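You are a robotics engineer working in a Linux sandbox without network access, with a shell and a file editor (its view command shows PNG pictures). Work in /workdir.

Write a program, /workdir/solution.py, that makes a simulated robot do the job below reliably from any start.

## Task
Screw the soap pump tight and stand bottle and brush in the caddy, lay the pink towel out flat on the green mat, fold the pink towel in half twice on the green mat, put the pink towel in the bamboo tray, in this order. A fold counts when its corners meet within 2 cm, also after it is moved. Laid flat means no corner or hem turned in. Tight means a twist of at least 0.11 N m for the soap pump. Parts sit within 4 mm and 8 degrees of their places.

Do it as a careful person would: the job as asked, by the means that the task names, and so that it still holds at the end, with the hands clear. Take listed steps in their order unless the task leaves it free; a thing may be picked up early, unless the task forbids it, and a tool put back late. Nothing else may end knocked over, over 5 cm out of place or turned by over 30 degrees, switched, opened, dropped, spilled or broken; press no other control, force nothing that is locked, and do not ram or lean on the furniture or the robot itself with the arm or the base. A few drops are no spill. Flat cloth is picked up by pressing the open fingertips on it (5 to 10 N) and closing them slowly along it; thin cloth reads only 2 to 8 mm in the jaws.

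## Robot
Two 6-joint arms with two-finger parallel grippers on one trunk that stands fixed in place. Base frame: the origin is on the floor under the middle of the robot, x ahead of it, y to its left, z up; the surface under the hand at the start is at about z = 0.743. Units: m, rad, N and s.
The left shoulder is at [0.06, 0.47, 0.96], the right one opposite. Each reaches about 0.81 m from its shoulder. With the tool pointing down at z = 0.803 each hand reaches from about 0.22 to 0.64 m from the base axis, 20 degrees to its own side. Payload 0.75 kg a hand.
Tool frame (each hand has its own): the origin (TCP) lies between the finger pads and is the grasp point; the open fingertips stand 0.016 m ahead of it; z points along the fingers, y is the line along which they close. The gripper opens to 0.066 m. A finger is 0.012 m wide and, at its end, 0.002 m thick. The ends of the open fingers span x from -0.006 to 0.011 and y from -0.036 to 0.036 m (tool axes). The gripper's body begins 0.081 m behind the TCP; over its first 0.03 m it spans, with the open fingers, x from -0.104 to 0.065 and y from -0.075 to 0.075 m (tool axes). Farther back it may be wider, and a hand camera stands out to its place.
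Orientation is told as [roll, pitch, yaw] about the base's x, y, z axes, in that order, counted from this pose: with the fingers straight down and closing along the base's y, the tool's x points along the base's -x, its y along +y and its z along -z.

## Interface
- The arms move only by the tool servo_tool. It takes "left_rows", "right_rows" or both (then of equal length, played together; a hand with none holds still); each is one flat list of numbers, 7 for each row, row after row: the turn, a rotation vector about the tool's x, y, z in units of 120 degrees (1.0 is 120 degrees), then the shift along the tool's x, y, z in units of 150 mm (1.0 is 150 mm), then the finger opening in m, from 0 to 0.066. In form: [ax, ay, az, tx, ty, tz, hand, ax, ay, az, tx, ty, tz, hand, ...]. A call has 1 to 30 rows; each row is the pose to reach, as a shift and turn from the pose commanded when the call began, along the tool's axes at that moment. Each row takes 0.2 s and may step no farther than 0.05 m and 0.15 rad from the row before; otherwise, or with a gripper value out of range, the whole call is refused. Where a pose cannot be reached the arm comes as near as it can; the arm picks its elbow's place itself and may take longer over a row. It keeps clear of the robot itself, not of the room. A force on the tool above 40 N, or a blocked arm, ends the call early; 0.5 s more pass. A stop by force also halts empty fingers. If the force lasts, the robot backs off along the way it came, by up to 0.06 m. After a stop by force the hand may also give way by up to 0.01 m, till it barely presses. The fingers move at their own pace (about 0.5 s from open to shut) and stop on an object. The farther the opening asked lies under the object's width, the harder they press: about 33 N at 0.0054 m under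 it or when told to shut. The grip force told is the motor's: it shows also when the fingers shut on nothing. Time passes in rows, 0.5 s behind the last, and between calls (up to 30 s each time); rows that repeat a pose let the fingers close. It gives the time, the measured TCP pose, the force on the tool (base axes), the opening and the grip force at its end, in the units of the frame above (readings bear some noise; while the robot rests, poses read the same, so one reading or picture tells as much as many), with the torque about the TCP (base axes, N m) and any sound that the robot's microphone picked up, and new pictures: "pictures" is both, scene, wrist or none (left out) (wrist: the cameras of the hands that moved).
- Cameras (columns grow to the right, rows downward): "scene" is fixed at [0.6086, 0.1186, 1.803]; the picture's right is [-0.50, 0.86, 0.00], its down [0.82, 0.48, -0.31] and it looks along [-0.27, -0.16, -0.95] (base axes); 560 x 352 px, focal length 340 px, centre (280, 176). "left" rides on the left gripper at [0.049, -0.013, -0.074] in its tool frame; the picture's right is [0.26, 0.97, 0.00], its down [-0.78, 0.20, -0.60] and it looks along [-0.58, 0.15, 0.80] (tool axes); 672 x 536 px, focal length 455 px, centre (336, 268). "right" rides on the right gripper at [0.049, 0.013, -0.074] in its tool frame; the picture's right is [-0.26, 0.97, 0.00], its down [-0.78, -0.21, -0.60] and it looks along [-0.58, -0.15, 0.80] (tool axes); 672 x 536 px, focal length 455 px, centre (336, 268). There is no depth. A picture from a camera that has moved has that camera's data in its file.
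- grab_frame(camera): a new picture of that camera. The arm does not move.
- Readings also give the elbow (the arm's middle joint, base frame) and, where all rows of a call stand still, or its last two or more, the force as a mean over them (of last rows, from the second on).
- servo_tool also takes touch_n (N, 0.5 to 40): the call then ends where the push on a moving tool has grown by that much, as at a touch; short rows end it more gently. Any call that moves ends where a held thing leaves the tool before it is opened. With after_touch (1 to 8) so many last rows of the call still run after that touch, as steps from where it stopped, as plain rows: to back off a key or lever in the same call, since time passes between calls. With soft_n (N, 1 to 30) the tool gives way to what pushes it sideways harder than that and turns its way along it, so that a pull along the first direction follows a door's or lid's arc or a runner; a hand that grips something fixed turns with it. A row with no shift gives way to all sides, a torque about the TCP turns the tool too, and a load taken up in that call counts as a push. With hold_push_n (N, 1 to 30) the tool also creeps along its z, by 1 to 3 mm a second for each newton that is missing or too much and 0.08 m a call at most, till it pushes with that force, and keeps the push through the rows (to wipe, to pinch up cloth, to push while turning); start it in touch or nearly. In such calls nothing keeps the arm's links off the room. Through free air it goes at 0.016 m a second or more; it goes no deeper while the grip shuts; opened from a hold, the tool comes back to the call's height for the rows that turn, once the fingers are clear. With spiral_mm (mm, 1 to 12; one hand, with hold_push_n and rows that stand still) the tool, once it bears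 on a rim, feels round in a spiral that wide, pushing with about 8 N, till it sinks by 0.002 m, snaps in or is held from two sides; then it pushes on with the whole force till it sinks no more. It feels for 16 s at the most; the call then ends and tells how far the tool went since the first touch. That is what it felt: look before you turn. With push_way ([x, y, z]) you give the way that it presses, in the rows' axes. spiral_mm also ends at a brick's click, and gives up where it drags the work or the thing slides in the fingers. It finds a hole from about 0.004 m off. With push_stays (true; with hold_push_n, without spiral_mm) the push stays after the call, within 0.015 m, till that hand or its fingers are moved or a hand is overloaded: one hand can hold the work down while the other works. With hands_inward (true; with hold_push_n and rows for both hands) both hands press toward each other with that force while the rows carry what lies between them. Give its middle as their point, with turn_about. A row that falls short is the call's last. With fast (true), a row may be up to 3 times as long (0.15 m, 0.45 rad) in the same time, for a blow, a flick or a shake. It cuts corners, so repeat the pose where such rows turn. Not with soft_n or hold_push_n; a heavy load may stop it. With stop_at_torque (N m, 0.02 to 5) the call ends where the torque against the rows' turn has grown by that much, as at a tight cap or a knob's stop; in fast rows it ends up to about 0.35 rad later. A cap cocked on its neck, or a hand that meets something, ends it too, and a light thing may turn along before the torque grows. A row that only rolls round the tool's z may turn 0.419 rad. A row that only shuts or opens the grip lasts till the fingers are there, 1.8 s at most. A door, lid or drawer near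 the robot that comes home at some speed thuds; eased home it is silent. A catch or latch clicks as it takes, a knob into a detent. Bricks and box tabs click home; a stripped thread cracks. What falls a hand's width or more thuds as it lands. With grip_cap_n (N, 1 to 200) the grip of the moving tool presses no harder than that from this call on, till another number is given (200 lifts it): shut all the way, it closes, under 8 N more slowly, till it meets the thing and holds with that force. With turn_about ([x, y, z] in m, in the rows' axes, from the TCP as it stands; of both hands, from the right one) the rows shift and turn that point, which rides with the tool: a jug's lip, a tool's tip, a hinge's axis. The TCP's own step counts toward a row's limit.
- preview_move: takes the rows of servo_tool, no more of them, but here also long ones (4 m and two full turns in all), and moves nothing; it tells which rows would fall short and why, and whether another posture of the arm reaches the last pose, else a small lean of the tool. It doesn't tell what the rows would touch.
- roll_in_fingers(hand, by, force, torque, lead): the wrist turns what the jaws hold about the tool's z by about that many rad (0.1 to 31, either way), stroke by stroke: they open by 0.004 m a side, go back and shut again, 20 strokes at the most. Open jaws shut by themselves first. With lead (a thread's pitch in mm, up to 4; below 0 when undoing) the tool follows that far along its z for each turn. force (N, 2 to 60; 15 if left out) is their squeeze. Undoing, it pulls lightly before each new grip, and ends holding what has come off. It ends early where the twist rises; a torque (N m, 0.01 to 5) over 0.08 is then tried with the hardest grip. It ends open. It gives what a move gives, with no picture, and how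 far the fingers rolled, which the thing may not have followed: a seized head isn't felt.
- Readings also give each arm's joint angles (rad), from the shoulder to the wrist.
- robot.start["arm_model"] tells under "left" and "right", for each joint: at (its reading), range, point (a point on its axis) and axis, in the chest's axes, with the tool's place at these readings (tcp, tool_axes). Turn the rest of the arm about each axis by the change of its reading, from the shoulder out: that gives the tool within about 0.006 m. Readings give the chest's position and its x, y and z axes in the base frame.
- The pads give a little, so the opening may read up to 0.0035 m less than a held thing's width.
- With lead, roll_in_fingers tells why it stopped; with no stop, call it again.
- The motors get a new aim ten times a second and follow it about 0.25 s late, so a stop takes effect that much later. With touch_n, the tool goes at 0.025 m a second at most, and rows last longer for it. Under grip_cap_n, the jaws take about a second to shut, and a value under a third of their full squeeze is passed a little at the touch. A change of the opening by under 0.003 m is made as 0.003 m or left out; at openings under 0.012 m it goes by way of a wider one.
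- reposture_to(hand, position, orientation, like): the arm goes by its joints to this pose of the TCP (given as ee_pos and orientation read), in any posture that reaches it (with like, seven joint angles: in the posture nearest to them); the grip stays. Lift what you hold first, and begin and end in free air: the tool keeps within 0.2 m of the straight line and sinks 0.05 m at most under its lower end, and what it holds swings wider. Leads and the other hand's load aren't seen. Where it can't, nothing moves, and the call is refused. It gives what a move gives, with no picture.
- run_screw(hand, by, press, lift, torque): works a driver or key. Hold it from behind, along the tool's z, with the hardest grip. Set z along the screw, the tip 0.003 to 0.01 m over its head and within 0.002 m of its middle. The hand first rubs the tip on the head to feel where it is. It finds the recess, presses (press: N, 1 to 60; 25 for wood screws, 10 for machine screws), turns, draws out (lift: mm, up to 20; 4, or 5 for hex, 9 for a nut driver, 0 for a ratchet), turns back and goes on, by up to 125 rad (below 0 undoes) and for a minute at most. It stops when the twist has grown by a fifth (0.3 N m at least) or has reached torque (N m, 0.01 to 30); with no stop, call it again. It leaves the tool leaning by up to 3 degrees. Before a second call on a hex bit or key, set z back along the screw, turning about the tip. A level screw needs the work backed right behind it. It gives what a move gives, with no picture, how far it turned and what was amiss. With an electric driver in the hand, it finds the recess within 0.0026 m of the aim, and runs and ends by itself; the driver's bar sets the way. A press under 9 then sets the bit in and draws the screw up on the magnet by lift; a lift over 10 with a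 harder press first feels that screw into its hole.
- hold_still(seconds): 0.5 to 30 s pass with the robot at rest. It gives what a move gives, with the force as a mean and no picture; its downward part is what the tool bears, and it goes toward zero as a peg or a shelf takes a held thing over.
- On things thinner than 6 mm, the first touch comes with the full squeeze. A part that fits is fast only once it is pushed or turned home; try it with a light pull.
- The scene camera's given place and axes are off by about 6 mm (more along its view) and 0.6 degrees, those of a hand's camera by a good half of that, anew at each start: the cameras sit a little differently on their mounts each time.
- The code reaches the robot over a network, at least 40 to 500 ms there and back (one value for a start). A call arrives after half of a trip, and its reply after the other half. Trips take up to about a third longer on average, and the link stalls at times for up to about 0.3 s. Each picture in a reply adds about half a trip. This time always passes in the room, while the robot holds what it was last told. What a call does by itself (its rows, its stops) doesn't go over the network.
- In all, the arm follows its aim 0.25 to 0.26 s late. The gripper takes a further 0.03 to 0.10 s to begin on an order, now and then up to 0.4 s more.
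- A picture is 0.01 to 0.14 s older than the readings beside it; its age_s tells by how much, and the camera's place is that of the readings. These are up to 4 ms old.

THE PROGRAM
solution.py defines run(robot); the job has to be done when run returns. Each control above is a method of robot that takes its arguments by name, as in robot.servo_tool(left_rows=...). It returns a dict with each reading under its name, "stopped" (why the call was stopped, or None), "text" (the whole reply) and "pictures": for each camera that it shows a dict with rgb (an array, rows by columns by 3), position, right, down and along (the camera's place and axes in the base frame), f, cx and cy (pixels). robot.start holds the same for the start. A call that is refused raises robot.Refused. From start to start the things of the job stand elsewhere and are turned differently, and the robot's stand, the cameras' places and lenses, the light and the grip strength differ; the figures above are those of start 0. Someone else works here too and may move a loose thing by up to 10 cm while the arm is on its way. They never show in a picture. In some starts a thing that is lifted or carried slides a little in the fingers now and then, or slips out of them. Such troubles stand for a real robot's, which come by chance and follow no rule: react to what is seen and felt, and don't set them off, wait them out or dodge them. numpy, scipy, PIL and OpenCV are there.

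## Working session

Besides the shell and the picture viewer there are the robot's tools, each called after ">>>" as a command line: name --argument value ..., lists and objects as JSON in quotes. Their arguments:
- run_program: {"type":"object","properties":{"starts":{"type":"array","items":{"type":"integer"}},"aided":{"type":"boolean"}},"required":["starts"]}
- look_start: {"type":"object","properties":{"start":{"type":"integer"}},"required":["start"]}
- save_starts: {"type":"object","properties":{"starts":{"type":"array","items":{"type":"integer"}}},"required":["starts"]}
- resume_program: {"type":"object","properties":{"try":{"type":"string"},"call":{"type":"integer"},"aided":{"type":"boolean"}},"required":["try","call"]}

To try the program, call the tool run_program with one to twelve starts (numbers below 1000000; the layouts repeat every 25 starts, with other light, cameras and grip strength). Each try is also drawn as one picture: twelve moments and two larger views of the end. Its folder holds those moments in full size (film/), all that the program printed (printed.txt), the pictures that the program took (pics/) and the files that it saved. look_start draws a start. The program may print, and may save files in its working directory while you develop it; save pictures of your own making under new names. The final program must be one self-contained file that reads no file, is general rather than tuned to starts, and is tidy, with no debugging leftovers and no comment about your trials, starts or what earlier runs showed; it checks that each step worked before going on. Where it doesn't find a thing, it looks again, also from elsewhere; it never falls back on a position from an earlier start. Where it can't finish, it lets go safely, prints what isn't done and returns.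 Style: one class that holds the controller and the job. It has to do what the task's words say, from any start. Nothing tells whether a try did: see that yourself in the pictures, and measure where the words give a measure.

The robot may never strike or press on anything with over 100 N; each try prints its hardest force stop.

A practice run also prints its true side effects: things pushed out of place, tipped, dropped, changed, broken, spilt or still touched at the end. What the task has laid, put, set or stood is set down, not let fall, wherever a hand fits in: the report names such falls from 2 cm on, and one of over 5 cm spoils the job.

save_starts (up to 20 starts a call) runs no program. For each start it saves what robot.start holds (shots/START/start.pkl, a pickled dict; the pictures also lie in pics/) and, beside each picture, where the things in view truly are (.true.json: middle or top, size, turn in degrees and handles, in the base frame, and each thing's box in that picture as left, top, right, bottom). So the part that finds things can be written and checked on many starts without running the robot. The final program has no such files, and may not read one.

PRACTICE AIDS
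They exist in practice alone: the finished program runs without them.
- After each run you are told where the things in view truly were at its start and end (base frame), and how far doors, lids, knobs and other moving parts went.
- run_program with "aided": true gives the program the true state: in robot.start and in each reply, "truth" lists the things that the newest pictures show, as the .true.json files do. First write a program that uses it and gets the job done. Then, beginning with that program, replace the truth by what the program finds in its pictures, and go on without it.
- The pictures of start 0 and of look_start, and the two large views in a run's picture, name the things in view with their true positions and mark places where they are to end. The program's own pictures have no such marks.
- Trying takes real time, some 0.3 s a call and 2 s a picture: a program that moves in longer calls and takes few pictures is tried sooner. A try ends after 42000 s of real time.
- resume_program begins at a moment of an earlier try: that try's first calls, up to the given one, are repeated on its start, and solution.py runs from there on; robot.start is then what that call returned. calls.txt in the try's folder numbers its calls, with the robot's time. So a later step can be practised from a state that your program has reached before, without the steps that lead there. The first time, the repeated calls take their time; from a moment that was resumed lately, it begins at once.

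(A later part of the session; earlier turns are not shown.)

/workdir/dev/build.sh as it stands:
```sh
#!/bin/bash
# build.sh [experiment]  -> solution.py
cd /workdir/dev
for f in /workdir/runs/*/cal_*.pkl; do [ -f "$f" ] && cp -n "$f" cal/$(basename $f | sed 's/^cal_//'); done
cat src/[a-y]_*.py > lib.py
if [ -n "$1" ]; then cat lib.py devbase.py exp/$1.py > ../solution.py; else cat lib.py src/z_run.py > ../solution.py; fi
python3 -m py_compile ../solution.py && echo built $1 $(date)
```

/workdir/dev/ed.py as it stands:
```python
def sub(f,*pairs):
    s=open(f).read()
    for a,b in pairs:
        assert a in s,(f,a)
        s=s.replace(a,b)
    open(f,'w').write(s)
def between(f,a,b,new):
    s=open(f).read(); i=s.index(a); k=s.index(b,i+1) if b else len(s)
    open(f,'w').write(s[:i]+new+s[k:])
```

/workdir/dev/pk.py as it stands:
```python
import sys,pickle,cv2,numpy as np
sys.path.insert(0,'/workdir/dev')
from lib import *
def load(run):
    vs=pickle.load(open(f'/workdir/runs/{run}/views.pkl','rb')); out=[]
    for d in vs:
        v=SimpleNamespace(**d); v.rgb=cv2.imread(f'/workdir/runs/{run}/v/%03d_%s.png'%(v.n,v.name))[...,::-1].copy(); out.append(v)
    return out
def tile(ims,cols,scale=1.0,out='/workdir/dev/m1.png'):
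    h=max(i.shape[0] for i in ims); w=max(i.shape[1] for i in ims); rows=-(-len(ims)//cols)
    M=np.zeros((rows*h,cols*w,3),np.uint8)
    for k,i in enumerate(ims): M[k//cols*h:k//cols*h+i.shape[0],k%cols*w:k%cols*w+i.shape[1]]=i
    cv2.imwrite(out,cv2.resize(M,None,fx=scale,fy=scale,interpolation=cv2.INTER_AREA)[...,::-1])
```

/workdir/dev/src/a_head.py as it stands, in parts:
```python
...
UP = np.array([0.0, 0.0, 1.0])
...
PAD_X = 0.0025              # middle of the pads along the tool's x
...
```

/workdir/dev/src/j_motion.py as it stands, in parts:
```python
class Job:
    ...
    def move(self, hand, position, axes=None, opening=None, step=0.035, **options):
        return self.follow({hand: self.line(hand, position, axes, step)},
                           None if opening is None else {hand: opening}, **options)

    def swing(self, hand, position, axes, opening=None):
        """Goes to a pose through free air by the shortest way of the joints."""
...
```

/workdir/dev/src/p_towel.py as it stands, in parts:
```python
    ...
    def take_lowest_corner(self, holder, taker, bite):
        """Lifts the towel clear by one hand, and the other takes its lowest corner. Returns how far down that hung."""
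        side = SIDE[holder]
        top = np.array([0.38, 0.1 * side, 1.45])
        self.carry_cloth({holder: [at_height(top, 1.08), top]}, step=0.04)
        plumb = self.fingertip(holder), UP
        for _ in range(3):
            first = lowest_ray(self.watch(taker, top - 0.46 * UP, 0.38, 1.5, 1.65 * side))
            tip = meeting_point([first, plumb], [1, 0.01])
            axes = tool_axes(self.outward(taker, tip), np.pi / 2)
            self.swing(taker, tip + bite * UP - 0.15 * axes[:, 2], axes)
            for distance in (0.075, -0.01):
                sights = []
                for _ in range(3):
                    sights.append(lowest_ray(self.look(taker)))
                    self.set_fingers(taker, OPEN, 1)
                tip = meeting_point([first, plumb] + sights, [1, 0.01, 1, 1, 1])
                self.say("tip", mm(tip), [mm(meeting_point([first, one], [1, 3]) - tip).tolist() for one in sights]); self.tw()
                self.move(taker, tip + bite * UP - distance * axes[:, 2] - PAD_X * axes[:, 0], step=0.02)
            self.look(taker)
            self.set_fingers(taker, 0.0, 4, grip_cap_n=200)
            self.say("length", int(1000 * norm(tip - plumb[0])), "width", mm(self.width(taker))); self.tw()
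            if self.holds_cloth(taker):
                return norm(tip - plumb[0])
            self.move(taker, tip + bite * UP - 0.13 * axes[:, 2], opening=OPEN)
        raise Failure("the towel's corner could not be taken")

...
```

```bash
cd /workdir/dev; python3 - <<'E'
from ed import *
p='src/p_towel.py'; s=open(p).read()
s=s.replace("""            self.swing(taker, tip + bite * UP - 0.15 * axes[:, 2], axes)
            for distance in (0.075, -0.01):""","""            self.swing(taker, tip - 0.03 * UP - 0.16 * axes[:, 2], axes)
            for distance, rise in ((0.075, 0.008), (-0.01, bite)):""")
s=s.replace("self.move(taker, tip + bite * UP - distance * axes[:, 2] - PAD_X * axes[:, 0], step=0.02)","self.move(taker, tip + rise * UP - distance * axes[:, 2] - PAD_X * axes[:, 0], step=0.02)")
open(p,'w').write(s)
E
./build.sh tw6; python3 /tmp/t.py 99
```

```text
built tw6 0 323 maxstep [np.float64(0.22), np.float64(0.24)]
1 321 maxstep [np.float64(0.24), np.float64(0.25)]
2 322 maxstep [np.float64(0.22), np.float64(0.24)]
3 322 maxstep [np.float64(0.22), np.float64(0.24)]
4 320 maxstep [np.float64(0.22), np.float64(0.24)]
5 325 maxstep [np.float64(0.24), np.float64(0.27)]
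6 324 maxstep [np.float64(0.22), np.float64(0.27)]
7 322 maxstep [np.float64(0.22), np.float64(0.27)]
8 322 maxstep [np.float64(0.22), np.float64(0.24)]
9 322 maxstep [np.float64(0.24), np.float64(0.25)]
10 321 maxstep [np.float64(0.22), np.float64(0.25)]
11 323 maxstep [np.float64(0.22), np.float64(0.35)]
12 323 maxstep [np.float64(0.22), np.float64(0.24)]
13 320 maxstep [np.float64(0.24), np.float64(0.21)]
14 325 maxstep [np.float64(0.22), np.float64(0.27)]
15 325 maxstep [np.float64(0.22), np.float64(0.27)]
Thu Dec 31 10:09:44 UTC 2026/workdir/dev/mock.py:25: RuntimeWarning: invalid value encountered in arccos
  P,R=s.goal(h); s.say(h,len(p)-1,'tip',mm(P+R@FINGERTIP),'lean %.0f'%np.degrees(np.arccos(-R[2,2])),'q',p[-1],'maxstep %.2f'%np.abs(np.diff(p,axis=0)).max())
```

>>> run_program --starts '[3,4,6,100,101,102,103,104,105,106,107,108]' --aided true

```text
start 3: the program ran to its end; ended at 157 s after 111 calls; force stops 0; side effects: none; picture: runs/021_start3/film.png
truly, at the start (base frame, m): stone caddy middle [0.351, 0.332, 0.757], turned -110.0 degrees; soap bottle middle [0.636, 0.335, 0.794], turned -66.0 degrees; nail brush middle [0.465, 0.317, 0.773], turned 95.0 degrees; soap pump middle [0.538, 0.422, 0.753], turned -82.0 degrees; pink towel middle [0.644, -0.282, 0.765], its own corners [[0.685, -0.366, 0.743], [0.707, -0.257, 0.743], [0.628, -0.142, 0.743], [0.687, -0.354, 0.796]], 21% lying open; green mat top [0.43, -0.005, 0.743], turned -90.0 degrees; towel tray top [0.42, -0.395, 0.746], turned -90.0 degrees; bamboo tray middle [0.42, -0.395, 0.751], turned -90.0 degrees
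truly, at the end (base frame, m): stone caddy middle [0.351, 0.332, 0.757], turned -110.0 degrees; soap bottle middle [0.636, 0.335, 0.794], turned -66.0 degrees; nail brush middle [0.465, 0.317, 0.773], turned 95.0 degrees; soap pump middle [0.538, 0.422, 0.753], turned -82.0 degrees; pink towel middle [0.644, -0.282, 0.765], its own corners [[0.685, -0.366, 0.743], [0.707, -0.257, 0.743], [0.628, -0.142, 0.743], [0.687, -0.354, 0.796]], 21% lying open; green mat top [0.43, -0.005, 0.743], turned -90.0 degrees; towel tray top [0.42, -0.395, 0.746], turned -90.0 degrees; bamboo tray middle [0.42, -0.395, 0.751], turned -90.0 degrees; teal t-shirt middle [0.487, 0.72, 0.742], its own corners (two of the hem, then the upper outer ends) [[0.255, 0.553, 0.742], [0.255, 0.886, 0.742], [0.601, 0.972, 0.743], [0.601, 0.467, 0.743]], the middle of its top edge [0.689, 0.72, 0.742], 100% lying open
[ 57.7 r 198] RETRY the soap bottle could not be approached
[ 90.6 r 304] RETRY the soap bottle could not be approached
[122.9 r 412] RETRY the soap bottle could not be approached
[154.0 r 516] RETRY the soap bottle could not be approached
[157.0 r 526] FAIL the soap bottle could not be approached

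start 4: the program ran to its end; ended at 359 s after 308 calls; force stops 0; side effects: none; picture: runs/021_start4/film.png
truly, at the start (base frame, m): stone caddy middle [0.452, 0.424, 0.757], turned -177.0 degrees; soap bottle middle [0.387, 0.31, 0.794], turned -93.0 degrees; nail brush middle [0.651, 0.266, 0.773], turned -64.0 degrees; soap pump middle [0.63, 0.415, 0.753], turned -33.0 degrees; pink towel middle [0.634, -0.274, 0.769], its own corners [[0.618, -0.348, 0.742], [0.701, -0.291, 0.743], [0.667, -0.14, 0.743], [0.673, -0.276, 0.807]], 18% lying open; green mat top [0.43, -0.005, 0.743], turned -90.0 degrees; towel tray top [0.42, -0.395, 0.746], turned -90.0 degrees; teal t-shirt middle [0.487, 0.72, 0.742], its own corners (two of the hem, then the upper outer ends) [[0.255, 0.553, 0.742], [0.255, 0.886, 0.742], [0.601, 0.972, 0.743], [0.601, 0.467, 0.743]], the middle of its top edge [0.689, 0.72, 0.742], 100% lying open; bamboo tray middle [0.42, -0.395, 0.751], turned -90.0 degrees
truly, at the end (base frame, m): stone caddy middle [0.452, 0.424, 0.757], turned -177.0 degrees; soap bottle middle [0.455, 0.394, 0.804], turned -94.0 degrees; nail brush middle [0.512, 0.31, 0.759], turned 80.0 degrees; soap pump middle [0.46, 0.394, 0.867], turned 92.0 degrees; pink towel middle [0.634, -0.274, 0.769], its own corners [[0.618, -0.348, 0.742], [0.701, -0.291, 0.743], [0.667, -0.14, 0.743], [0.673, -0.276, 0.807]], 18% lying open; green mat top [0.43, -0.005, 0.743], turned -90.0 degrees; towel tray top [0.42, -0.395, 0.746], turned -90.0 degrees; bamboo tray middle [0.42, -0.395, 0.751], turned -90.0 degrees
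[281.0 r1266] RETRY the brush slipped from the fingers
[308.1 r1331] RETRY the brush was not found
[332.4 r1393] RETRY the brush was not found
[357.2 r1456] RETRY the brush was not found
[358.7 r1459] FAIL the brush was not found

start 6: the program ran to its end; ended at 641 s after 451 calls; force stops 0; side effects: none; picture: runs/021_start6/film.png
truly, at the start (base frame, m): stone caddy middle [0.283, 0.34, 0.757], turned -65.0 degrees; soap bottle middle [0.561, 0.325, 0.794], turned -143.0 degrees; nail brush middle [0.466, 0.305, 0.773], turned 9.0 degrees; soap pump middle [0.465, 0.382, 0.753], turned -140.0 degrees; pink towel middle [0.605, -0.322, 0.765], its own corners [[0.577, -0.397, 0.743], [0.674, -0.341, 0.743], [0.676, -0.194, 0.743], [0.582, -0.399, 0.8]], 20% lying open; green mat top [0.38, -0.005, 0.743], turned -90.0 degrees; towel tray top [0.37, -0.395, 0.746], turned -90.0 degrees; bamboo tray middle [0.37, -0.395, 0.751], turned -90.0 degrees
truly, at the end (base frame, m): stone caddy middle [0.283, 0.34, 0.757], turned -65.0 degrees; soap bottle middle [0.311, 0.352, 0.804], turned 138.0 degrees; nail brush middle [0.251, 0.324, 0.783], turned 53.0 degrees; soap pump middle [0.313, 0.347, 0.867], turned 20.0 degrees; pink towel middle [0.419, -0.021, 0.749], its own corners [[0.301, 0.196, 0.746], [0.545, 0.193, 0.747], [0.526, -0.238, 0.746], [0.279, -0.239, 0.746]], 85% lying open; green mat top [0.38, -0.005, 0.743], turned -90.0 degrees; bamboo tray middle [0.37, -0.395, 0.751], turned -90.0 degrees
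[333.1 r1435] FILLED
[600.5 r4172] RETRY the towel does not come to lie flat
[640.9 r4512] TIMEUP

start 100: the program ran to its end; ended at 475 s after 245 calls; force stops 0; side effects: none; picture: runs/021_start100/film.png
truly, at the start (base frame, m): stone caddy middle [0.323, 0.336, 0.757], turned -95.0 degrees; soap bottle middle [0.481, 0.389, 0.794], turned 145.0 degrees; nail brush middle [0.439, 0.316, 0.773], turned -94.0 degrees; soap pump middle [0.336, 0.429, 0.753], turned 58.0 degrees; pink towel middle [0.608, -0.288, 0.766], its own corners [[0.627, -0.371, 0.743], [0.671, -0.278, 0.743], [0.59, -0.146, 0.743], [0.65, -0.344, 0.805]], 20% lying open; green mat top [0.38, -0.005, 0.743], turned -90.0 degrees; towel tray top [0.37, -0.395, 0.746], turned -90.0 degrees; bamboo tray middle [0.37, -0.395, 0.751], turned -90.0 degrees
truly, at the end (base frame, m): stone caddy middle [0.323, 0.336, 0.757], turned -95.0 degrees; soap bottle middle [0.481, 0.389, 0.794], turned 145.0 degrees; nail brush middle [0.439, 0.316, 0.773], turned -94.0 degrees; soap pump middle [0.336, 0.429, 0.753], turned 58.0 degrees; pink towel middle [0.319, -0.045, 0.759], its own corners [[0.259, 0.016, 0.746], [0.253, 0.06, 0.746], [0.273, 0.056, 0.775], [0.279, 0.042, 0.776]], 26% lying open; green mat top [0.38, -0.005, 0.743], turned -90.0 degrees; towel tray top [0.37, -0.395, 0.746], turned -90.0 degrees; bamboo tray middle [0.37, -0.395, 0.751], turned -90.0 degrees; teal t-shirt middle [0.437, 0.72, 0.742], its own corners (two of the hem, then the upper outer ends) [[0.205, 0.553, 0.742], [0.205, 0.886, 0.742], [0.551, 0.972, 0.743], [0.551, 0.467, 0.743]], the middle of its top edge [0.639, 0.72, 0.742], 100% lying open
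[238.2 r2510] FLAT 0.97
[277.6 r2829] FOLD1 [[-11, 12, 2], [0, -3, 14]]
[326.3 r3232] FOLD2 25.2 [[0, 0, 0], [0, -4, 12], [-7, -14, 18], [3, -25, 26]]
[377.1 r3729] MOVED 37.1 [[0, 0, 0], [0, 19, 1], [-3, 37, 1], [0, 20, 24]]
[426.9 r4093] MOVED 30.0 [[0, 0, 0], [15, 26, 2], [21, 7, 13], [22, 3, 25]]
[474.5 r4508] TIMEUP

start 101: the program ran to its end; ended at 528 s after 312 calls; force stops 0; side effects: guest towel is still touched; picture: runs/021_start101/film.png
truly, at the start (base frame, m): stone caddy middle [0.296, 0.326, 0.757], turned -91.0 degrees; soap bottle middle [0.643, 0.304, 0.794], turned 84.0 degrees; nail brush middle [0.384, 0.435, 0.773], turned -124.0 degrees; soap pump middle [0.527, 0.312, 0.753], turned -164.0 degrees; pink towel middle [0.669, -0.269, 0.766], its own corners [[0.662, -0.347, 0.743], [0.741, -0.283, 0.743], [0.706, -0.124, 0.743], [0.702, -0.325, 0.813]], 20% lying open; green mat top [0.38, -0.005, 0.743], turned -90.0 degrees; towel tray top [0.37, -0.395, 0.746], turned -90.0 degrees; bamboo tray middle [0.37, -0.395, 0.751], turned -90.0 degrees
truly, at the end (base frame, m): stone caddy middle [0.296, 0.326, 0.757], turned -91.0 degrees; soap bottle middle [0.643, 0.304, 0.794], turned 84.0 degrees; nail brush middle [0.384, 0.435, 0.773], turned -124.0 degrees; soap pump middle [0.527, 0.312, 0.753], turned -164.0 degrees; pink towel middle [0.334, -0.028, 0.758], its own corners [[0.265, 0.065, 0.752], [0.266, 0.07, 0.746], [0.271, 0.071, 0.769], [0.264, 0.08, 0.755]], 23% lying open; green mat top [0.38, -0.005, 0.743], turned -90.0 degrees; towel tray top [0.37, -0.395, 0.746], turned -90.0 degrees; bamboo tray middle [0.37, -0.395, 0.751], turned -90.0 degrees; teal t-shirt middle [0.437,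 0.72, 0.742], its own corners (two of the hem, then the upper outer ends) [[0.205, 0.553, 0.742], [0.205, 0.886, 0.742], [0.551, 0.972, 0.743], [0.551, 0.467, 0.743]], the middle of its top edge [0.639, 0.72, 0.742], 100% lying open
[226.6 r1969] RETRY the towel does not come to lie flat
[400.1 r3629] RETRY the towel does not come to lie flat
[440.9 r3924] FLAT 0.97
[470.5 r4088] FOLD1 [[-8, 8, 14], [5, -5, 19]]
[506.5 r4372] FOLD2 16.0 [[0, 0, 0], [-1, -5, 6], [-2, 11, 8], [6, 3, 23]]
[527.6 r4512] TIMEUP

start 102: the program ran to its end; ended at 470 s after 276 calls; force stops 1, the hardest at 40 N; side effects: guest towel is still touched; picture: runs/021_start102/film.png
truly, at the start (base frame, m): stone caddy middle [0.318, 0.327, 0.757], turned -92.0 degrees; soap bottle middle [0.471, 0.311, 0.794], turned -99.0 degrees; nail brush middle [0.373, 0.415, 0.773], turned 129.0 degrees; soap pump middle [0.564, 0.314, 0.753], turned -39.0 degrees; pink towel middle [0.623, -0.269, 0.765], its own corners [[0.632, -0.345, 0.743], [0.689, -0.262, 0.743], [0.626, -0.123, 0.743], [0.663, -0.326, 0.806]], 21% lying open; green mat top [0.38, -0.005, 0.743], turned -90.0 degrees; towel tray top [0.37, -0.395, 0.746], turned -90.0 degrees; bamboo tray middle [0.37, -0.395, 0.751], turned -90.0 degrees
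truly, at the end (base frame, m): stone caddy middle [0.318, 0.327, 0.757], turned -92.0 degrees; soap bottle middle [0.471, 0.311, 0.794], turned -99.0 degrees; nail brush middle [0.373, 0.415, 0.773], turned 129.0 degrees; soap pump middle [0.564, 0.314, 0.753], turned -39.0 degrees; pink towel middle [0.328, -0.041, 0.758], its own corners [[0.244, 0.045, 0.748], [0.267, 0.056, 0.748], [0.261, 0.064, 0.755], [0.261, 0.054, 0.772]], 23% lying open; green mat top [0.38, -0.005, 0.743], turned -90.0 degrees; towel tray top [0.37, -0.397, 0.746], turned -91.0 degrees; bamboo tray middle [0.37, -0.397, 0.751], turned -91.0 degrees; teal t-shirt middle [0.437, 0.72, 0.742], its own corners (two of the hem, then the upper outer ends) [[0.205, 0.553, 0.742], [0.205, 0.886, 0.742], [0.551, 0.972, 0.743], [0.551, 0.467, 0.743]], the middle of its top edge [0.639, 0.72, 0.742], 100% lying open
[292.9 r3192] FLAT 0.99
[325.4 r3432] FOLD1 [[-9, 10, 12], [12, -4, 5]]
[363.7 r3743] FOLD2 14.2 [[0, 0, 0], [11, -1, 4], [-3, 0, 17], [6, -11, 30]]
[404.9 r4048] MOVED 27.8 [[0, 0, 0], [-20, -7, 1], [-6, 17, 4], [-2, 12, 25]]
[448.3 r4399] MOVED 27.2 [[0, 0, 0], [22, 14, 0], [16, 22, 7], [18, 18, 24]]
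[470.1 r4538] TIMEUP

start 103: the program ran to its end; ended at 465 s after 250 calls; force stops 1, the hardest at 40 N; side effects: none; picture: runs/021_start103/film.png
truly, at the start (base frame, m): stone caddy middle [0.351, 0.332, 0.757], turned -110.0 degrees; soap bottle middle [0.636, 0.335, 0.794], turned -66.0 degrees; nail brush middle [0.465, 0.317, 0.773], turned 95.0 degrees; soap pump middle [0.538, 0.422, 0.753], turned -82.0 degrees; pink towel middle [0.644, -0.282, 0.765], its own corners [[0.685, -0.366, 0.743], [0.707, -0.257, 0.743], [0.628, -0.142, 0.743], [0.687, -0.354, 0.796]], 21% lying open; green mat top [0.43, -0.005, 0.743], turned -90.0 degrees; towel tray top [0.42, -0.395, 0.746], turned -90.0 degrees; bamboo tray middle [0.42, -0.395, 0.751], turned -90.0 degrees
truly, at the end (base frame, m): stone caddy middle [0.351, 0.332, 0.757], turned -110.0 degrees; soap bottle middle [0.636, 0.335, 0.794], turned -66.0 degrees; nail brush middle [0.465, 0.317, 0.773], turned 95.0 degrees; soap pump middle [0.538, 0.422, 0.753], turned -82.0 degrees; pink towel middle [0.33, -0.043, 0.757], its own corners [[0.267, 0.064, 0.748], [0.267, 0.071, 0.754], [0.272, 0.078, 0.759], [0.271, 0.053, 0.768]], 25% lying open; green mat top [0.43, -0.005, 0.743], turned -90.0 degrees; towel tray top [0.42, -0.395, 0.746], turned -90.0 degrees; bamboo tray middle [0.42, -0.395, 0.751], turned -90.0 degrees; teal t-shirt middle [0.487, 0.72, 0.742], its own corners (two of the hem, then the upper outer ends) [[0.255, 0.553, 0.742], [0.255, 0.886, 0.742], [0.601, 0.972, 0.743], [0.601, 0.467, 0.743]], the middle of its top edge [0.689, 0.72, 0.742], 100% lying open
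[280.7 r3010] FLAT 0.95
[316.5 r3341] FOLD1 [[-12, 8, 11], [-2, 0, 8]]
[361.4 r3712] FOLD2 32.8 [[0, 0, 0], [0, -5, 5], [4, -8, 9], [20, -26, 14]]
[407.1 r4077] MOVED 27.3 [[0, 0, 0], [2, 9, 6], [6, 19, 12], [19, -5, 20]]
[454.6 r4464] MOVED 25.0 [[0, 0, 0], [0, 7, 6], [5, 14, 11], [4, -11, 20]]
[465.0 r4501] TIMEUP

start 104: the program ran to its end; ended at 401 s after 220 calls; force stops 0; side effects: none; picture: runs/021_start104/film.png
truly, at the start (base frame, m): stone caddy middle [0.452, 0.424, 0.757], turned -177.0 degrees; soap bottle middle [0.387, 0.31, 0.794], turned -93.0 degrees; nail brush middle [0.651, 0.266, 0.773], turned -64.0 degrees; soap pump middle [0.63, 0.415, 0.753], turned -33.0 degrees; pink towel middle [0.634, -0.274, 0.769], its own corners [[0.618, -0.348, 0.742], [0.701, -0.291, 0.743], [0.667, -0.14, 0.743], [0.673, -0.276, 0.807]], 18% lying open; green mat top [0.43, -0.005, 0.743], turned -90.0 degrees; towel tray top [0.42, -0.395, 0.746], turned -90.0 degrees; teal t-shirt middle [0.487, 0.72, 0.742], its own corners (two of the hem, then the upper outer ends) [[0.255, 0.553, 0.742], [0.255, 0.886, 0.742], [0.601, 0.972, 0.743], [0.601, 0.467, 0.743]], the middle of its top edge [0.689, 0.72, 0.742], 100% lying open
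truly, at the end (base frame, m): stone caddy middle [0.452, 0.424, 0.757], turned -177.0 degrees; soap bottle middle [0.387, 0.31, 0.794], turned -93.0 degrees; nail brush middle [0.651, 0.266, 0.773], turned -64.0 degrees; soap pump middle [0.63, 0.415, 0.753], turned -33.0 degrees; pink towel middle [0.431, -0.066, 0.774], its own corners [[0.415, -0.045, 0.746], [0.505, -0.09, 0.746], [0.473, -0.04, 0.823], [0.457, -0.139, 0.746]], 17% lying open; green mat top [0.43, -0.005, 0.743], turned -90.0 degrees; bamboo tray middle [0.42, -0.395, 0.751], turned -90.0 degrees; teal t-shirt middle [0.487, 0.72, 0.742], its own corners (two of the hem, then the upper outer ends) [[0.255, 0.553, 0.742], [0.255, 0.886, 0.742], [0.601, 0.972, 0.743], [0.601, 0.467, 0.743]], the middle of its top edge [0.689, 0.72, 0.742], 100% lying open
[307.2 r3489] RETRY the towel's corner could not be taken
[400.5 r4509] TIMEUP

start 105: the program ran to its end; ended at 488 s after 262 calls; force stops 1, the hardest at 45 N; side effects: guest towel is still touched; picture: runs/021_start105/film.png
truly, at the start (base frame, m): stone caddy middle [0.284, 0.33, 0.757], turned -97.0 degrees; soap bottle middle [0.413, 0.376, 0.794], turned -164.0 degrees; nail brush middle [0.353, 0.48, 0.773], turned -92.0 degrees; soap pump middle [0.51, 0.29, 0.753], turned 64.0 degrees; pink towel middle [0.632, -0.25, 0.767], its own corners [[0.628, -0.329, 0.743], [0.698, -0.251, 0.743], [0.63, -0.104, 0.744], [0.694, -0.275, 0.799]], 20% lying open; green mat top [0.38, -0.005, 0.743], turned -90.0 degrees; towel tray top [0.37, -0.395, 0.746], turned -90.0 degrees; bamboo tray middle [0.37, -0.395, 0.751], turned -90.0 degrees
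truly, at the end (base frame, m): stone caddy middle [0.284, 0.33, 0.757], turned -97.0 degrees; soap bottle middle [0.413, 0.376, 0.794], turned -164.0 degrees; nail brush middle [0.353, 0.48, 0.773], turned -92.0 degrees; soap pump middle [0.51, 0.29, 0.753], turned 64.0 degrees; pink towel middle [0.339, -0.051, 0.76], its own corners [[0.261, 0.039, 0.749], [0.265, 0.017, 0.746], [0.265, 0.052, 0.755], [0.278, 0.054, 0.747]], 23% lying open; green mat top [0.38, -0.005, 0.743], turned -90.0 degrees; towel tray top [0.37, -0.395, 0.746], turned -90.0 degrees; bamboo tray middle [0.37, -0.395, 0.751], turned -90.0 degrees; teal t-shirt middle [0.437, 0.72, 0.742], its own corners (two of the hem, then the upper outer ends) [[0.205, 0.553, 0.742], [0.205, 0.886, 0.742], [0.551, 0.972, 0.743], [0.551, 0.467, 0.743]], the middle of its top edge [0.639, 0.72, 0.742], 100% lying open
[275.2 r2765] FLAT 0.93
[311.8 r3042] FOLD1 [[-29, 8, 2], [-3, 2, 17]]
[355.8 r3418] FOLD2 27.7 [[0, 0, 0], [-7, 3, 6], [-5, 19, 11], [20, 9, 20]]
[403.8 r3793] MOVED 25.3 [[0, 0, 0], [-8, 14, 3], [4, 25, 3], [6, 14, 18]]
[450.6 r4158] MOVED 22.8 [[0, 0, 0], [-20, 11, 5], [-7, 18, 7], [-12, 4, 19]]
[487.4 r4540] TIMEUP

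start 106: the program ran to its end; ended at 412 s after 279 calls; force stops 1, the hardest at 49 N; side effects: guest towel is still touched; picture: runs/021_start106/film.png
truly, at the start (base frame, m): stone caddy middle [0.283, 0.34, 0.757], turned -65.0 degrees; soap bottle middle [0.561, 0.325, 0.794], turned -143.0 degrees; nail brush middle [0.466, 0.305, 0.773], turned 9.0 degrees; soap pump middle [0.465, 0.382, 0.753], turned -140.0 degrees; pink towel middle [0.605, -0.322, 0.765], its own corners [[0.577, -0.397, 0.743], [0.674, -0.341, 0.743], [0.676, -0.194, 0.743], [0.582, -0.399, 0.8]], 20% lying open; green mat top [0.38, -0.005, 0.743], turned -90.0 degrees; towel tray top [0.37, -0.395, 0.746], turned -90.0 degrees; bamboo tray middle [0.37, -0.395, 0.751], turned -90.0 degrees
truly, at the end (base frame, m): stone caddy middle [0.283, 0.34, 0.757], turned -65.0 degrees; soap bottle middle [0.561, 0.325, 0.794], turned -143.0 degrees; nail brush middle [0.466, 0.305, 0.773], turned 9.0 degrees; soap pump middle [0.465, 0.382, 0.753], turned -140.0 degrees; pink towel middle [0.378, 0.109, 0.774], its own corners [[0.441, 0.142, 0.746], [0.349, 0.055, 0.746], [0.386, 0.06, 0.777], [0.327, 0.031, 0.763]], 13% lying open; green mat top [0.38, -0.005, 0.743], turned -90.0 degrees; towel tray top [0.37, -0.395, 0.746], turned -90.0 degrees; bamboo tray middle [0.37, -0.395, 0.751], turned -90.0 degrees
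[373.4 r4135] RETRY the towel's corner could not be taken
[412.3 r4563] TIMEUP

start 107: the program ran to its end; ended at 467 s after 296 calls; force stops 1, the hardest at 42 N; side effects: none; picture: runs/021_start107/film.png
truly, at the start (base frame, m): stone caddy middle [0.318, 0.373, 0.757], turned -94.0 degrees; soap bottle middle [0.557, 0.359, 0.794], turned -137.0 degrees; nail brush middle [0.5, 0.467, 0.773], turned -123.0 degrees; soap pump middle [0.278, 0.465, 0.753], turned -59.0 degrees; pink towel middle [0.621, -0.244, 0.769], its own corners [[0.607, -0.316, 0.743], [0.688, -0.258, 0.743], [0.65, -0.104, 0.743], [0.645, -0.299, 0.805]], 19% lying open; green mat top [0.38, 0.045, 0.743], turned -90.0 degrees; towel tray top [0.37, -0.345, 0.746], turned -90.0 degrees; bamboo tray middle [0.37, -0.345, 0.751], turned -90.0 degrees
truly, at the end (base frame, m): stone caddy middle [0.318, 0.373, 0.757], turned -94.0 degrees; soap bottle middle [0.557, 0.359, 0.794], turned -137.0 degrees; nail brush middle [0.5, 0.467, 0.773], turned -123.0 degrees; soap pump middle [0.278, 0.465, 0.753], turned -59.0 degrees; pink towel middle [0.337, -0.029, 0.759], its own corners [[0.245, 0.054, 0.746], [0.297, 0.086, 0.762], [0.29, 0.084, 0.755], [0.298, 0.05, 0.746]], 27% lying open; green mat top [0.38, 0.045, 0.743], turned -90.0 degrees; towel tray top [0.37, -0.345, 0.746], turned -90.0 degrees; teal t-shirt middle [0.437, 0.77, 0.742], its own corners (two of the hem, then the upper outer ends) [[0.205, 0.603, 0.742], [0.205, 0.936, 0.742], [0.552, 1.022, 0.743], [0.551, 0.517, 0.743]], the middle of its top edge [0.639, 0.77, 0.742], 100% lying open; bamboo tray middle [0.37, -0.345, 0.751], turned -90.0 degrees
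[302.8 r3263] FLAT 0.94
[333.6 r3480] FOLD1 [[3, 4, 18], [15, 2, 17]]
[371.6 r3801] FOLD2 37.6 [[0, 0, 0], [-22, -9, 2], [11, 1, 6], [11, 9, 12]]
[415.1 r4076] MOVED 55.6 [[0, 0, 0], [-35, 17, 17], [-5, 36, 19], [13, 45, 22]]
[457.5 r4465] MOVED 61.1 [[0, 0, 0], [53, -4, 0], [45, 30, 9], [52, 32, 16]]
[467.4 r4501] TIMEUP

start 108: the program ran to its end; ended at 490 s after 264 calls; force stops 1, the hardest at 50 N; side effects: guest towel is still touched; picture: runs/021_start108/film.png
truly, at the start (base frame, m): stone caddy middle [0.291, 0.32, 0.757], turned -91.0 degrees; soap bottle middle [0.432, 0.364, 0.794], turned 60.0 degrees; nail brush middle [0.235, 0.408, 0.773], turned -165.0 degrees; soap pump middle [0.649, 0.261, 0.753], turned 78.0 degrees; pink towel middle [0.618, -0.275, 0.768], its own corners [[0.625, -0.35, 0.743], [0.683, -0.265, 0.743], [0.605, -0.134, 0.743], [0.667, -0.306, 0.811]], 18% lying open; green mat top [0.38, -0.005, 0.743], turned -90.0 degrees; towel tray top [0.37, -0.395, 0.746], turned -90.0 degrees; bamboo tray middle [0.37, -0.395, 0.751], turned -90.0 degrees
truly, at the end (base frame, m): stone caddy middle [0.291, 0.32, 0.757], turned -91.0 degrees; soap bottle middle [0.432, 0.364, 0.794], turned 60.0 degrees; soap pump middle [0.649, 0.261, 0.753], turned 78.0 degrees; pink towel middle [0.405, -0.017, 0.749], its own corners [[0.279, 0.2, 0.746], [0.554, 0.195, 0.746], [0.537, -0.233, 0.746], [0.291, -0.233, 0.746]], 91% lying open; green mat top [0.38, -0.005, 0.743], turned -90.0 degrees; bamboo tray middle [0.371, -0.4, 0.751], turned -92.0 degrees
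[252.1 r2368] RETRY the towel does not come to lie flat
[450.4 r4193] RETRY the towel does not come to lie flat
[490.2 r4514] TIMEUP
```

```bash
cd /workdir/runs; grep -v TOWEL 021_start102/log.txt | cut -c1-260
```

```text
[  6.4] mat [ 0.3836 -0.0029  0.0122]
[  6.4]   see soap bottle [471.5, 312.8, 740.0] tilt 0 err [0.5, 1.8, -0.0] q 0.00 
[  6.4]   see brush [374.1, 417.6, 740.0] tilt 0 err [1.1, 2.6, -0.0] q 0.00 
[  6.4]   see caddy [319.4, 328.3, 740.0] tilt 0 err [1.4, 1.3, -0.0] q 0.00 
[  7.7] sheet [ 626. -246.  743.] [167.7 240.4] area 0.216 [1.73 1.4  1.58 1.2 ] [np.False_, np.False_] False
[ 11.0] heap 0 [ 615.8 -147.9    0. ]
[ 25.4] pushed [[8.6, -0.4, -5.4]] [[-10.6, -6.2, 7.8]] right joints allow a turn about the tool's z of: [3.84, -2.094]
[ 27.4] width [8.3] [[5.4, 2.6, 27.7]]
[ 45.1] tip [ 345.6 -175.8  964.1] [[1.5, -0.5, -0.6], [-0.5, -4.7, 0.9], [0.3, -1.9, 0.7]]
[ 50.8] tip [ 345.6 -178.1  964.1] [[0.4, -1.5, 0.2], [0.3, -1.5, 0.3], [0.5, -0.9, 0.2]]
[ 55.1] length 493 width 1.9
[ 73.4] flap left [368.  34.   0.] [ 0.9377 -0.3474 -0.    ]
[ 78.9] left 19 at [388.7  16.8 763.3] err [-24.1   3.1  -7.1] F [6.5, -11.1, 5.0] w 35.8 stopped in row 10 (left hand): the force on the tool passed its limit at 40 N (the readings are from after the stop); the commanded pose is now the measured one
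[ 78.9] pushed [[-24.3, 2.9, -1.2]] [[6.5, -11.1, 5.0]] left joints allow a turn about the tool's z of: [2.094, -3.84] | stops so far: 1, the hardest at 40 N | stopped in row 10 (left hand): the force on the tool passed its limit at 40 N (the readings are 
[ 87.3] width [6.6] [[2.9, -6.5, 25.6]]
[104.8] sheet [365.7 -42.1 743. ] [245.6 420.5] area 0.448 [1.5  1.54 1.87 1.21] [True, False] False
[115.9] pushed [[-1.8, 3.5, -1.2], [-3.3, 5.0, 3.9]] [[-7.5, 7.6, 8.9], [-9.5, -6.3, 6.8]] left joints allow a turn about the tool's z of: [2.443, -3.491] | right joints allow a turn about the tool's z of: [3.491, -2.618] | stops so far: 1, the hardest at 40 N
[118.6] width [3.5, 4.8] [[0.3, -0.7, 7.1], [3.1, 4.3, 10.2]]
[135.6] sheet [380. -22. 743.] [252.5 422.2] area 0.459 [1.1  1.58 1.3  1.17] [False, np.False_] False
[140.4] heap 0 [ 306.1 -190.2    0. ]
[159.3] pushed [[-5.5, -0.3, 3.6]] [[-2.6, -1.7, 5.8]] right joints allow a turn about the tool's z of: [4.014, -1.92] | stops so far: 1, the hardest at 40 N
[161.2] width [3.5] [[-2.8, -0.2, 4.4]]
[179.2] tip [391.7   5.7 986.8] [[-0.4, 0.1, 0.0], [-0.9, 3.1, 1.4], [0.6, -1.5, -1.9]]
[184.0] tip [392.2  10.9 987.3] [[-1.0, 1.4, -0.1], [-0.6, 3.7, -0.7], [-1.1, 1.1, -0.1]]
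[188.0] length 475 width 2.6
[208.6] tip [436.    9.7 990.2] [[1.8, 0.5, -2.1], [-1.6, -2.1, 1.8], [-0.1, 0.5, 0.1]]
[213.5] tip [436.7  13.3 990.6] [[-0.9, 0.2, 0.6], [0.3, -1.2, -1.2], [-0.5, -2.1, 0.1]]
[217.4] length 470 width 3.5
[235.2] flap right [ 354.7 -160.     0. ] [ 0.9301  0.3674 -0.    ]
[243.2] pushed [[2.6, 10.3, -0.9]] [[-11.6, -8.2, 8.2]] right joints allow a turn about the tool's z of: [4.014, -1.92] | stops so far: 1, the hardest at 40 N
[245.1] width [4.3] [[5.0, 2.9, 8.7]]
[261.7] sheet [412.2 -46.7 743. ] [304.  439.6] area 1.010 [2.23 1.61 1.7  1.74] [False, True] True
[272.8] pushed [[12.9, -4.3, -0.7], [14.6, 0.6, -1.5]] [[18.1, -8.3, 8.2], [15.9, 3.8, 9.9]] left joints allow a turn about the tool's z of: [1.92, -4.014] | right joints allow a turn about the tool's z of: [4.014, -1.92] | stops so far: 1, the hardest at 40 N
[275.7] width [5.4, 5.8] [[-1.0, -2.8, 1.4], [3.8, 3.4, 15.3]]
[292.9] sheet [401.1 -12.7 743. ] [298.3 444.2] area 1.009 [1.73 1.74 1.72 1.71] [True, True] True
[292.9] state flat0 time 292.9
[292.9] FLAT 0.99
[300.1] corners [[270.0, 212.8], [241.8, -224.7], [563.1, 202.1], [539.3, -230.4]]
[310.7] pushed [[17.4, -3.6, -1.0], [12.7, -0.9, -1.9]] [[13.8, -4.3, 7.8], [16.2, 4.4, 10.1]] left joints allow a turn about the tool's z of: [1.92, -4.014] | right joints allow a turn about the tool's z of: [4.014, -2.094] | stops so far: 1, the hardest at 4
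[313.5] width [4.6, 3.8] [[-2.6, -0.5, -4.0], [-0.3, 1.9, 6.2]]
[317.8] placed [[-1.6, 1.5, -1.3], [-1.2, -0.4, -1.8]]
[325.4] sheet [333.1  -8.9 743. ] [159.  441.3] area 0.527 [1.72 1.77 1.68 1.71] [True, True] False
[325.4] FOLD1 [[-9, 10, 12], [12, -4, 5]]
[325.4] state fold1_0 time 325.4
[333.4] option across (0.066, 0.17, 0.03)
[336.5] corner [ 245.  -221.3  743. ]
[344.7] pushed [[0.6, -5.6, -2.9]] [[-3.3, -10.4, 9.3]] right joints allow a turn about the tool's z of: [2.269, -3.84] | stops so far: 1, the hardest at 40 N
[346.6] width [8.0] [[1.1, -1.5, 3.6]]
[349.8] base [254.9  59.6 743. ] [157.6 123.2] [-0.  1.  0.]
[354.1] placed [[-0.5, 0.9, -0.2]]
[363.7] sheet [327.2 -52.5 743. ] [162.9 225.5] area 0.272 [1.7  1.67 1.96 1.68] [np.False_, np.False_] False
[363.7] FOLD2 14.2 [[0, 0, 0], [11, -1, 4], [-3, 0, 17], [6, -11, 30]]
[363.7] state fold2_0 time 363.7
[373.2] option stack (0.05, 0.33, 0)
[376.7] spine [ 325.2 -158.8  743. ] [ 326.5 -120.6  764. ]
[385.3] pushed [[6.3, -0.3, -6.9]] [[-1.6, -8.4, 7.9]] right joints allow a turn about the tool's z of: [2.443, -3.491] | stops so far: 1, the hardest at 40 N
[387.4] width [8.0] [[4.0, -1.1, 8.6]]
[404.9] sheet [335.9 -48.5 743. ] [160.9 223.8] area 0.264 [1.65 1.86 1.96 1.82] [np.False_, np.False_] False
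[404.9] MOVED 27.8 [[0, 0, 0], [-20, -7, 1], [-6, 17, 4], [-2, 12, 25]]
[414.5] option stack (0.066, 0.75, 1)
[417.9] spine [ 330.9 -153.7  743. ] [ 332.7 -118.7  759. ]
[426.9] pushed [[4.2, 2.6, -3.3]] [[-5.4, -9.3, 10.1]] right joints allow a turn about the tool's z of: [3.84, -2.094] | stops so far: 1, the hardest at 40 N
[428.9] width [8.8] [[-1.5, -5.2, 0.7]]
[448.3] sheet [325.  -42.5 743. ] [157.6 225.3] area 0.257 [1.64 1.9  1.8  1.8 ] [np.False_, np.False_] False
[448.3] MOVED 27.2 [[0, 0, 0], [22, 14, 0], [16, 22, 7], [18, 18, 24]]
[457.7] option stack (0.066, 0.25, 0)
[461.4] spine [ 323.  -148.8  743. ] [323.  -93.9 764. ]
[470.1] pushed [[7.2, -2.2, -6.6]] [[-7.5, -12.0, 7.7]] right joints allow a turn about the tool's z of: [2.269, -3.665] | stops so far: 1, the hardest at 40 N
[470.1] TIMEUP
```

```bash
cd /workdir/runs; cat /tmp/b.py /tmp/s.py; grep -hE "length|sheet|RETRY|FLAT|flap|heap" 021_start104/log.txt | cut -c1-200; echo; grep -hE "length|sheet|RETRY|FLAT|flap|heap" 021_start106/log.txt | cut -c1-200
```

```text
import sys; sys.path.insert(0,"/workdir/dev")
from pk import *
run=sys.argv[1]; ns=[int(a) for a in sys.argv[2].split(',')]; cols=int(sys.argv[3]) if len(sys.argv)>3 else 3; sc=float(sys.argv[4]) if len(sys.argv)>4 else .8
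vs=load(run); ims=[]
for n in ns:
    v=vs[n]; im=v.rgb.copy()
    if v.name=='scene':
        c=project(v,np.array([.39,-.08,.78])); x,y=int(c[0]),int(c[1]); im=cv2.resize(im[max(y-107,0):y+107,max(x-134,0):x+134],None,fx=2.5,fy=2.5,interpolation=cv2.INTER_CUBIC)
    cv2.putText(im,f'{run} t{v.t:.0f} {v.name} n{v.n}',(5,20),0,.7,(255,255,0),2); ims.append(im)
tile(ims,cols,sc)
import sys; sys.path.insert(0,"/workdir/dev")
from pk import *
# s.py run:t,t,t run:t ...  scene crops nearest to times
ims=[]
for a in sys.argv[3:]:
    run,ts=a.split(':'); vs=[v for v in load(run) if v.name=='scene']
    for t in ts.split(','):
        v=min(vs,key=lambda v:abs(v.t-float(t)))
        X,Y=np.meshgrid(np.arange(.62,.15,-.0015),np.arange(.34,-.36-.16*(sys.argv[2]=='t'),-.0015),indexing='ij')
        p=project(v,np.dstack([X,Y,X*0+.748])).astype(np.float32); im=cv2.remap(v.rgb,p[...,0],p[...,1],cv2.INTER_CUBIC)
        im=np.clip(im*(190/v.white),0,255).astype(np.uint8)
        for T in v.truth or []:
            if T['name']=='pink towel':
                for c in T.get('own_corners',[]): cv2.circle(im,(int((.34-c[1])/.0015),int((.62-c[0])/.0015)),3,(0,0,255),-1)
        cv2.putText(im,f'{run[-3:]} t{v.t:.0f}',(5,20),0,.7,(255,255,0),2); ims.append(im)
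tile(ims,int(sys.argv[1]),min(1,1300/int(sys.argv[1])/ims[0].shape[1]))
[  9.6] sheet [ 643.5 -273.7  743. ] [137.8 240.4] area 0.189 [1.94 1.66 1.69 1.35] [np.False_, np.False_] False
[ 13.8] heap 0 [ 649.8 -178.8    0. ]
[ 58.5] length 413 width 2.8
[ 95.3] length 461 width 2.4
[116.1] flap left [336.  42.   0.] [ 0.98   -0.1992 -0.    ]
[144.5] sheet [333.3  51.2 743. ] [192.2 489.9] area 0.480 [2.26 2.24 1.51 1.17] [np.False_, np.False_] False
[149.3] heap 0 [481.8 243.1   0. ]
[165.9] heap 1 [378. 176.   0.]
[210.6] length 377 width 2.2
[248.6] length 457 width 0.0
[276.6] length 459 width 0.0
[304.6] length 460 width 0.0
[307.2] RETRY the towel's corner could not be taken
[395.7] sheet [432. -78. 743.] [139.4 191.9] area 0.172 [2.11 2.   2.34 1.95] [np.False_, np.False_] False
[400.5] heap 0 [ 424.6 -144.     0. ]

[  7.9] sheet [ 628.6 -318.8  743. ] [170.3 237.9] area 0.219 [2.06 1.29 1.54 1.1 ] [np.False_, np.False_] False
[ 11.0] heap 0 [ 656.8 -222.2    0. ]
[ 50.4] length 480 width 2.6
[ 83.0] length 465 width 4.4
[101.0] flap left [290.  50.   0.] [ 0.9789 -0.2045 -0.    ]
[127.0] sheet [411.8  -2.3 743. ] [286.6 432.5] area 0.594 [1.05 1.73 1.83 1.37] [False, np.False_] False
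[132.0] heap 0 [ 338.2 -175.6    0. ]
[173.7] length 397 width 2.4
[203.9] length 457 width 2.6
[234.3] length 466 width 2.2
[252.2] flap left [294.7  70.    0. ] [ 0.9323 -0.3617 -0.    ]
[279.5] sheet [328.5  51.4 743. ] [235.9 504.3] area 0.517 [0.96 1.79 0.97 1.13] [False, np.False_] False
[283.4] heap 0 [ 308.7 -196.8    0. ]
[328.5] length 490 width 0.0
[349.8] length 490 width 0.0
[371.5] length 490 width 0.0
[373.4] RETRY the towel's corner could not be taken
```

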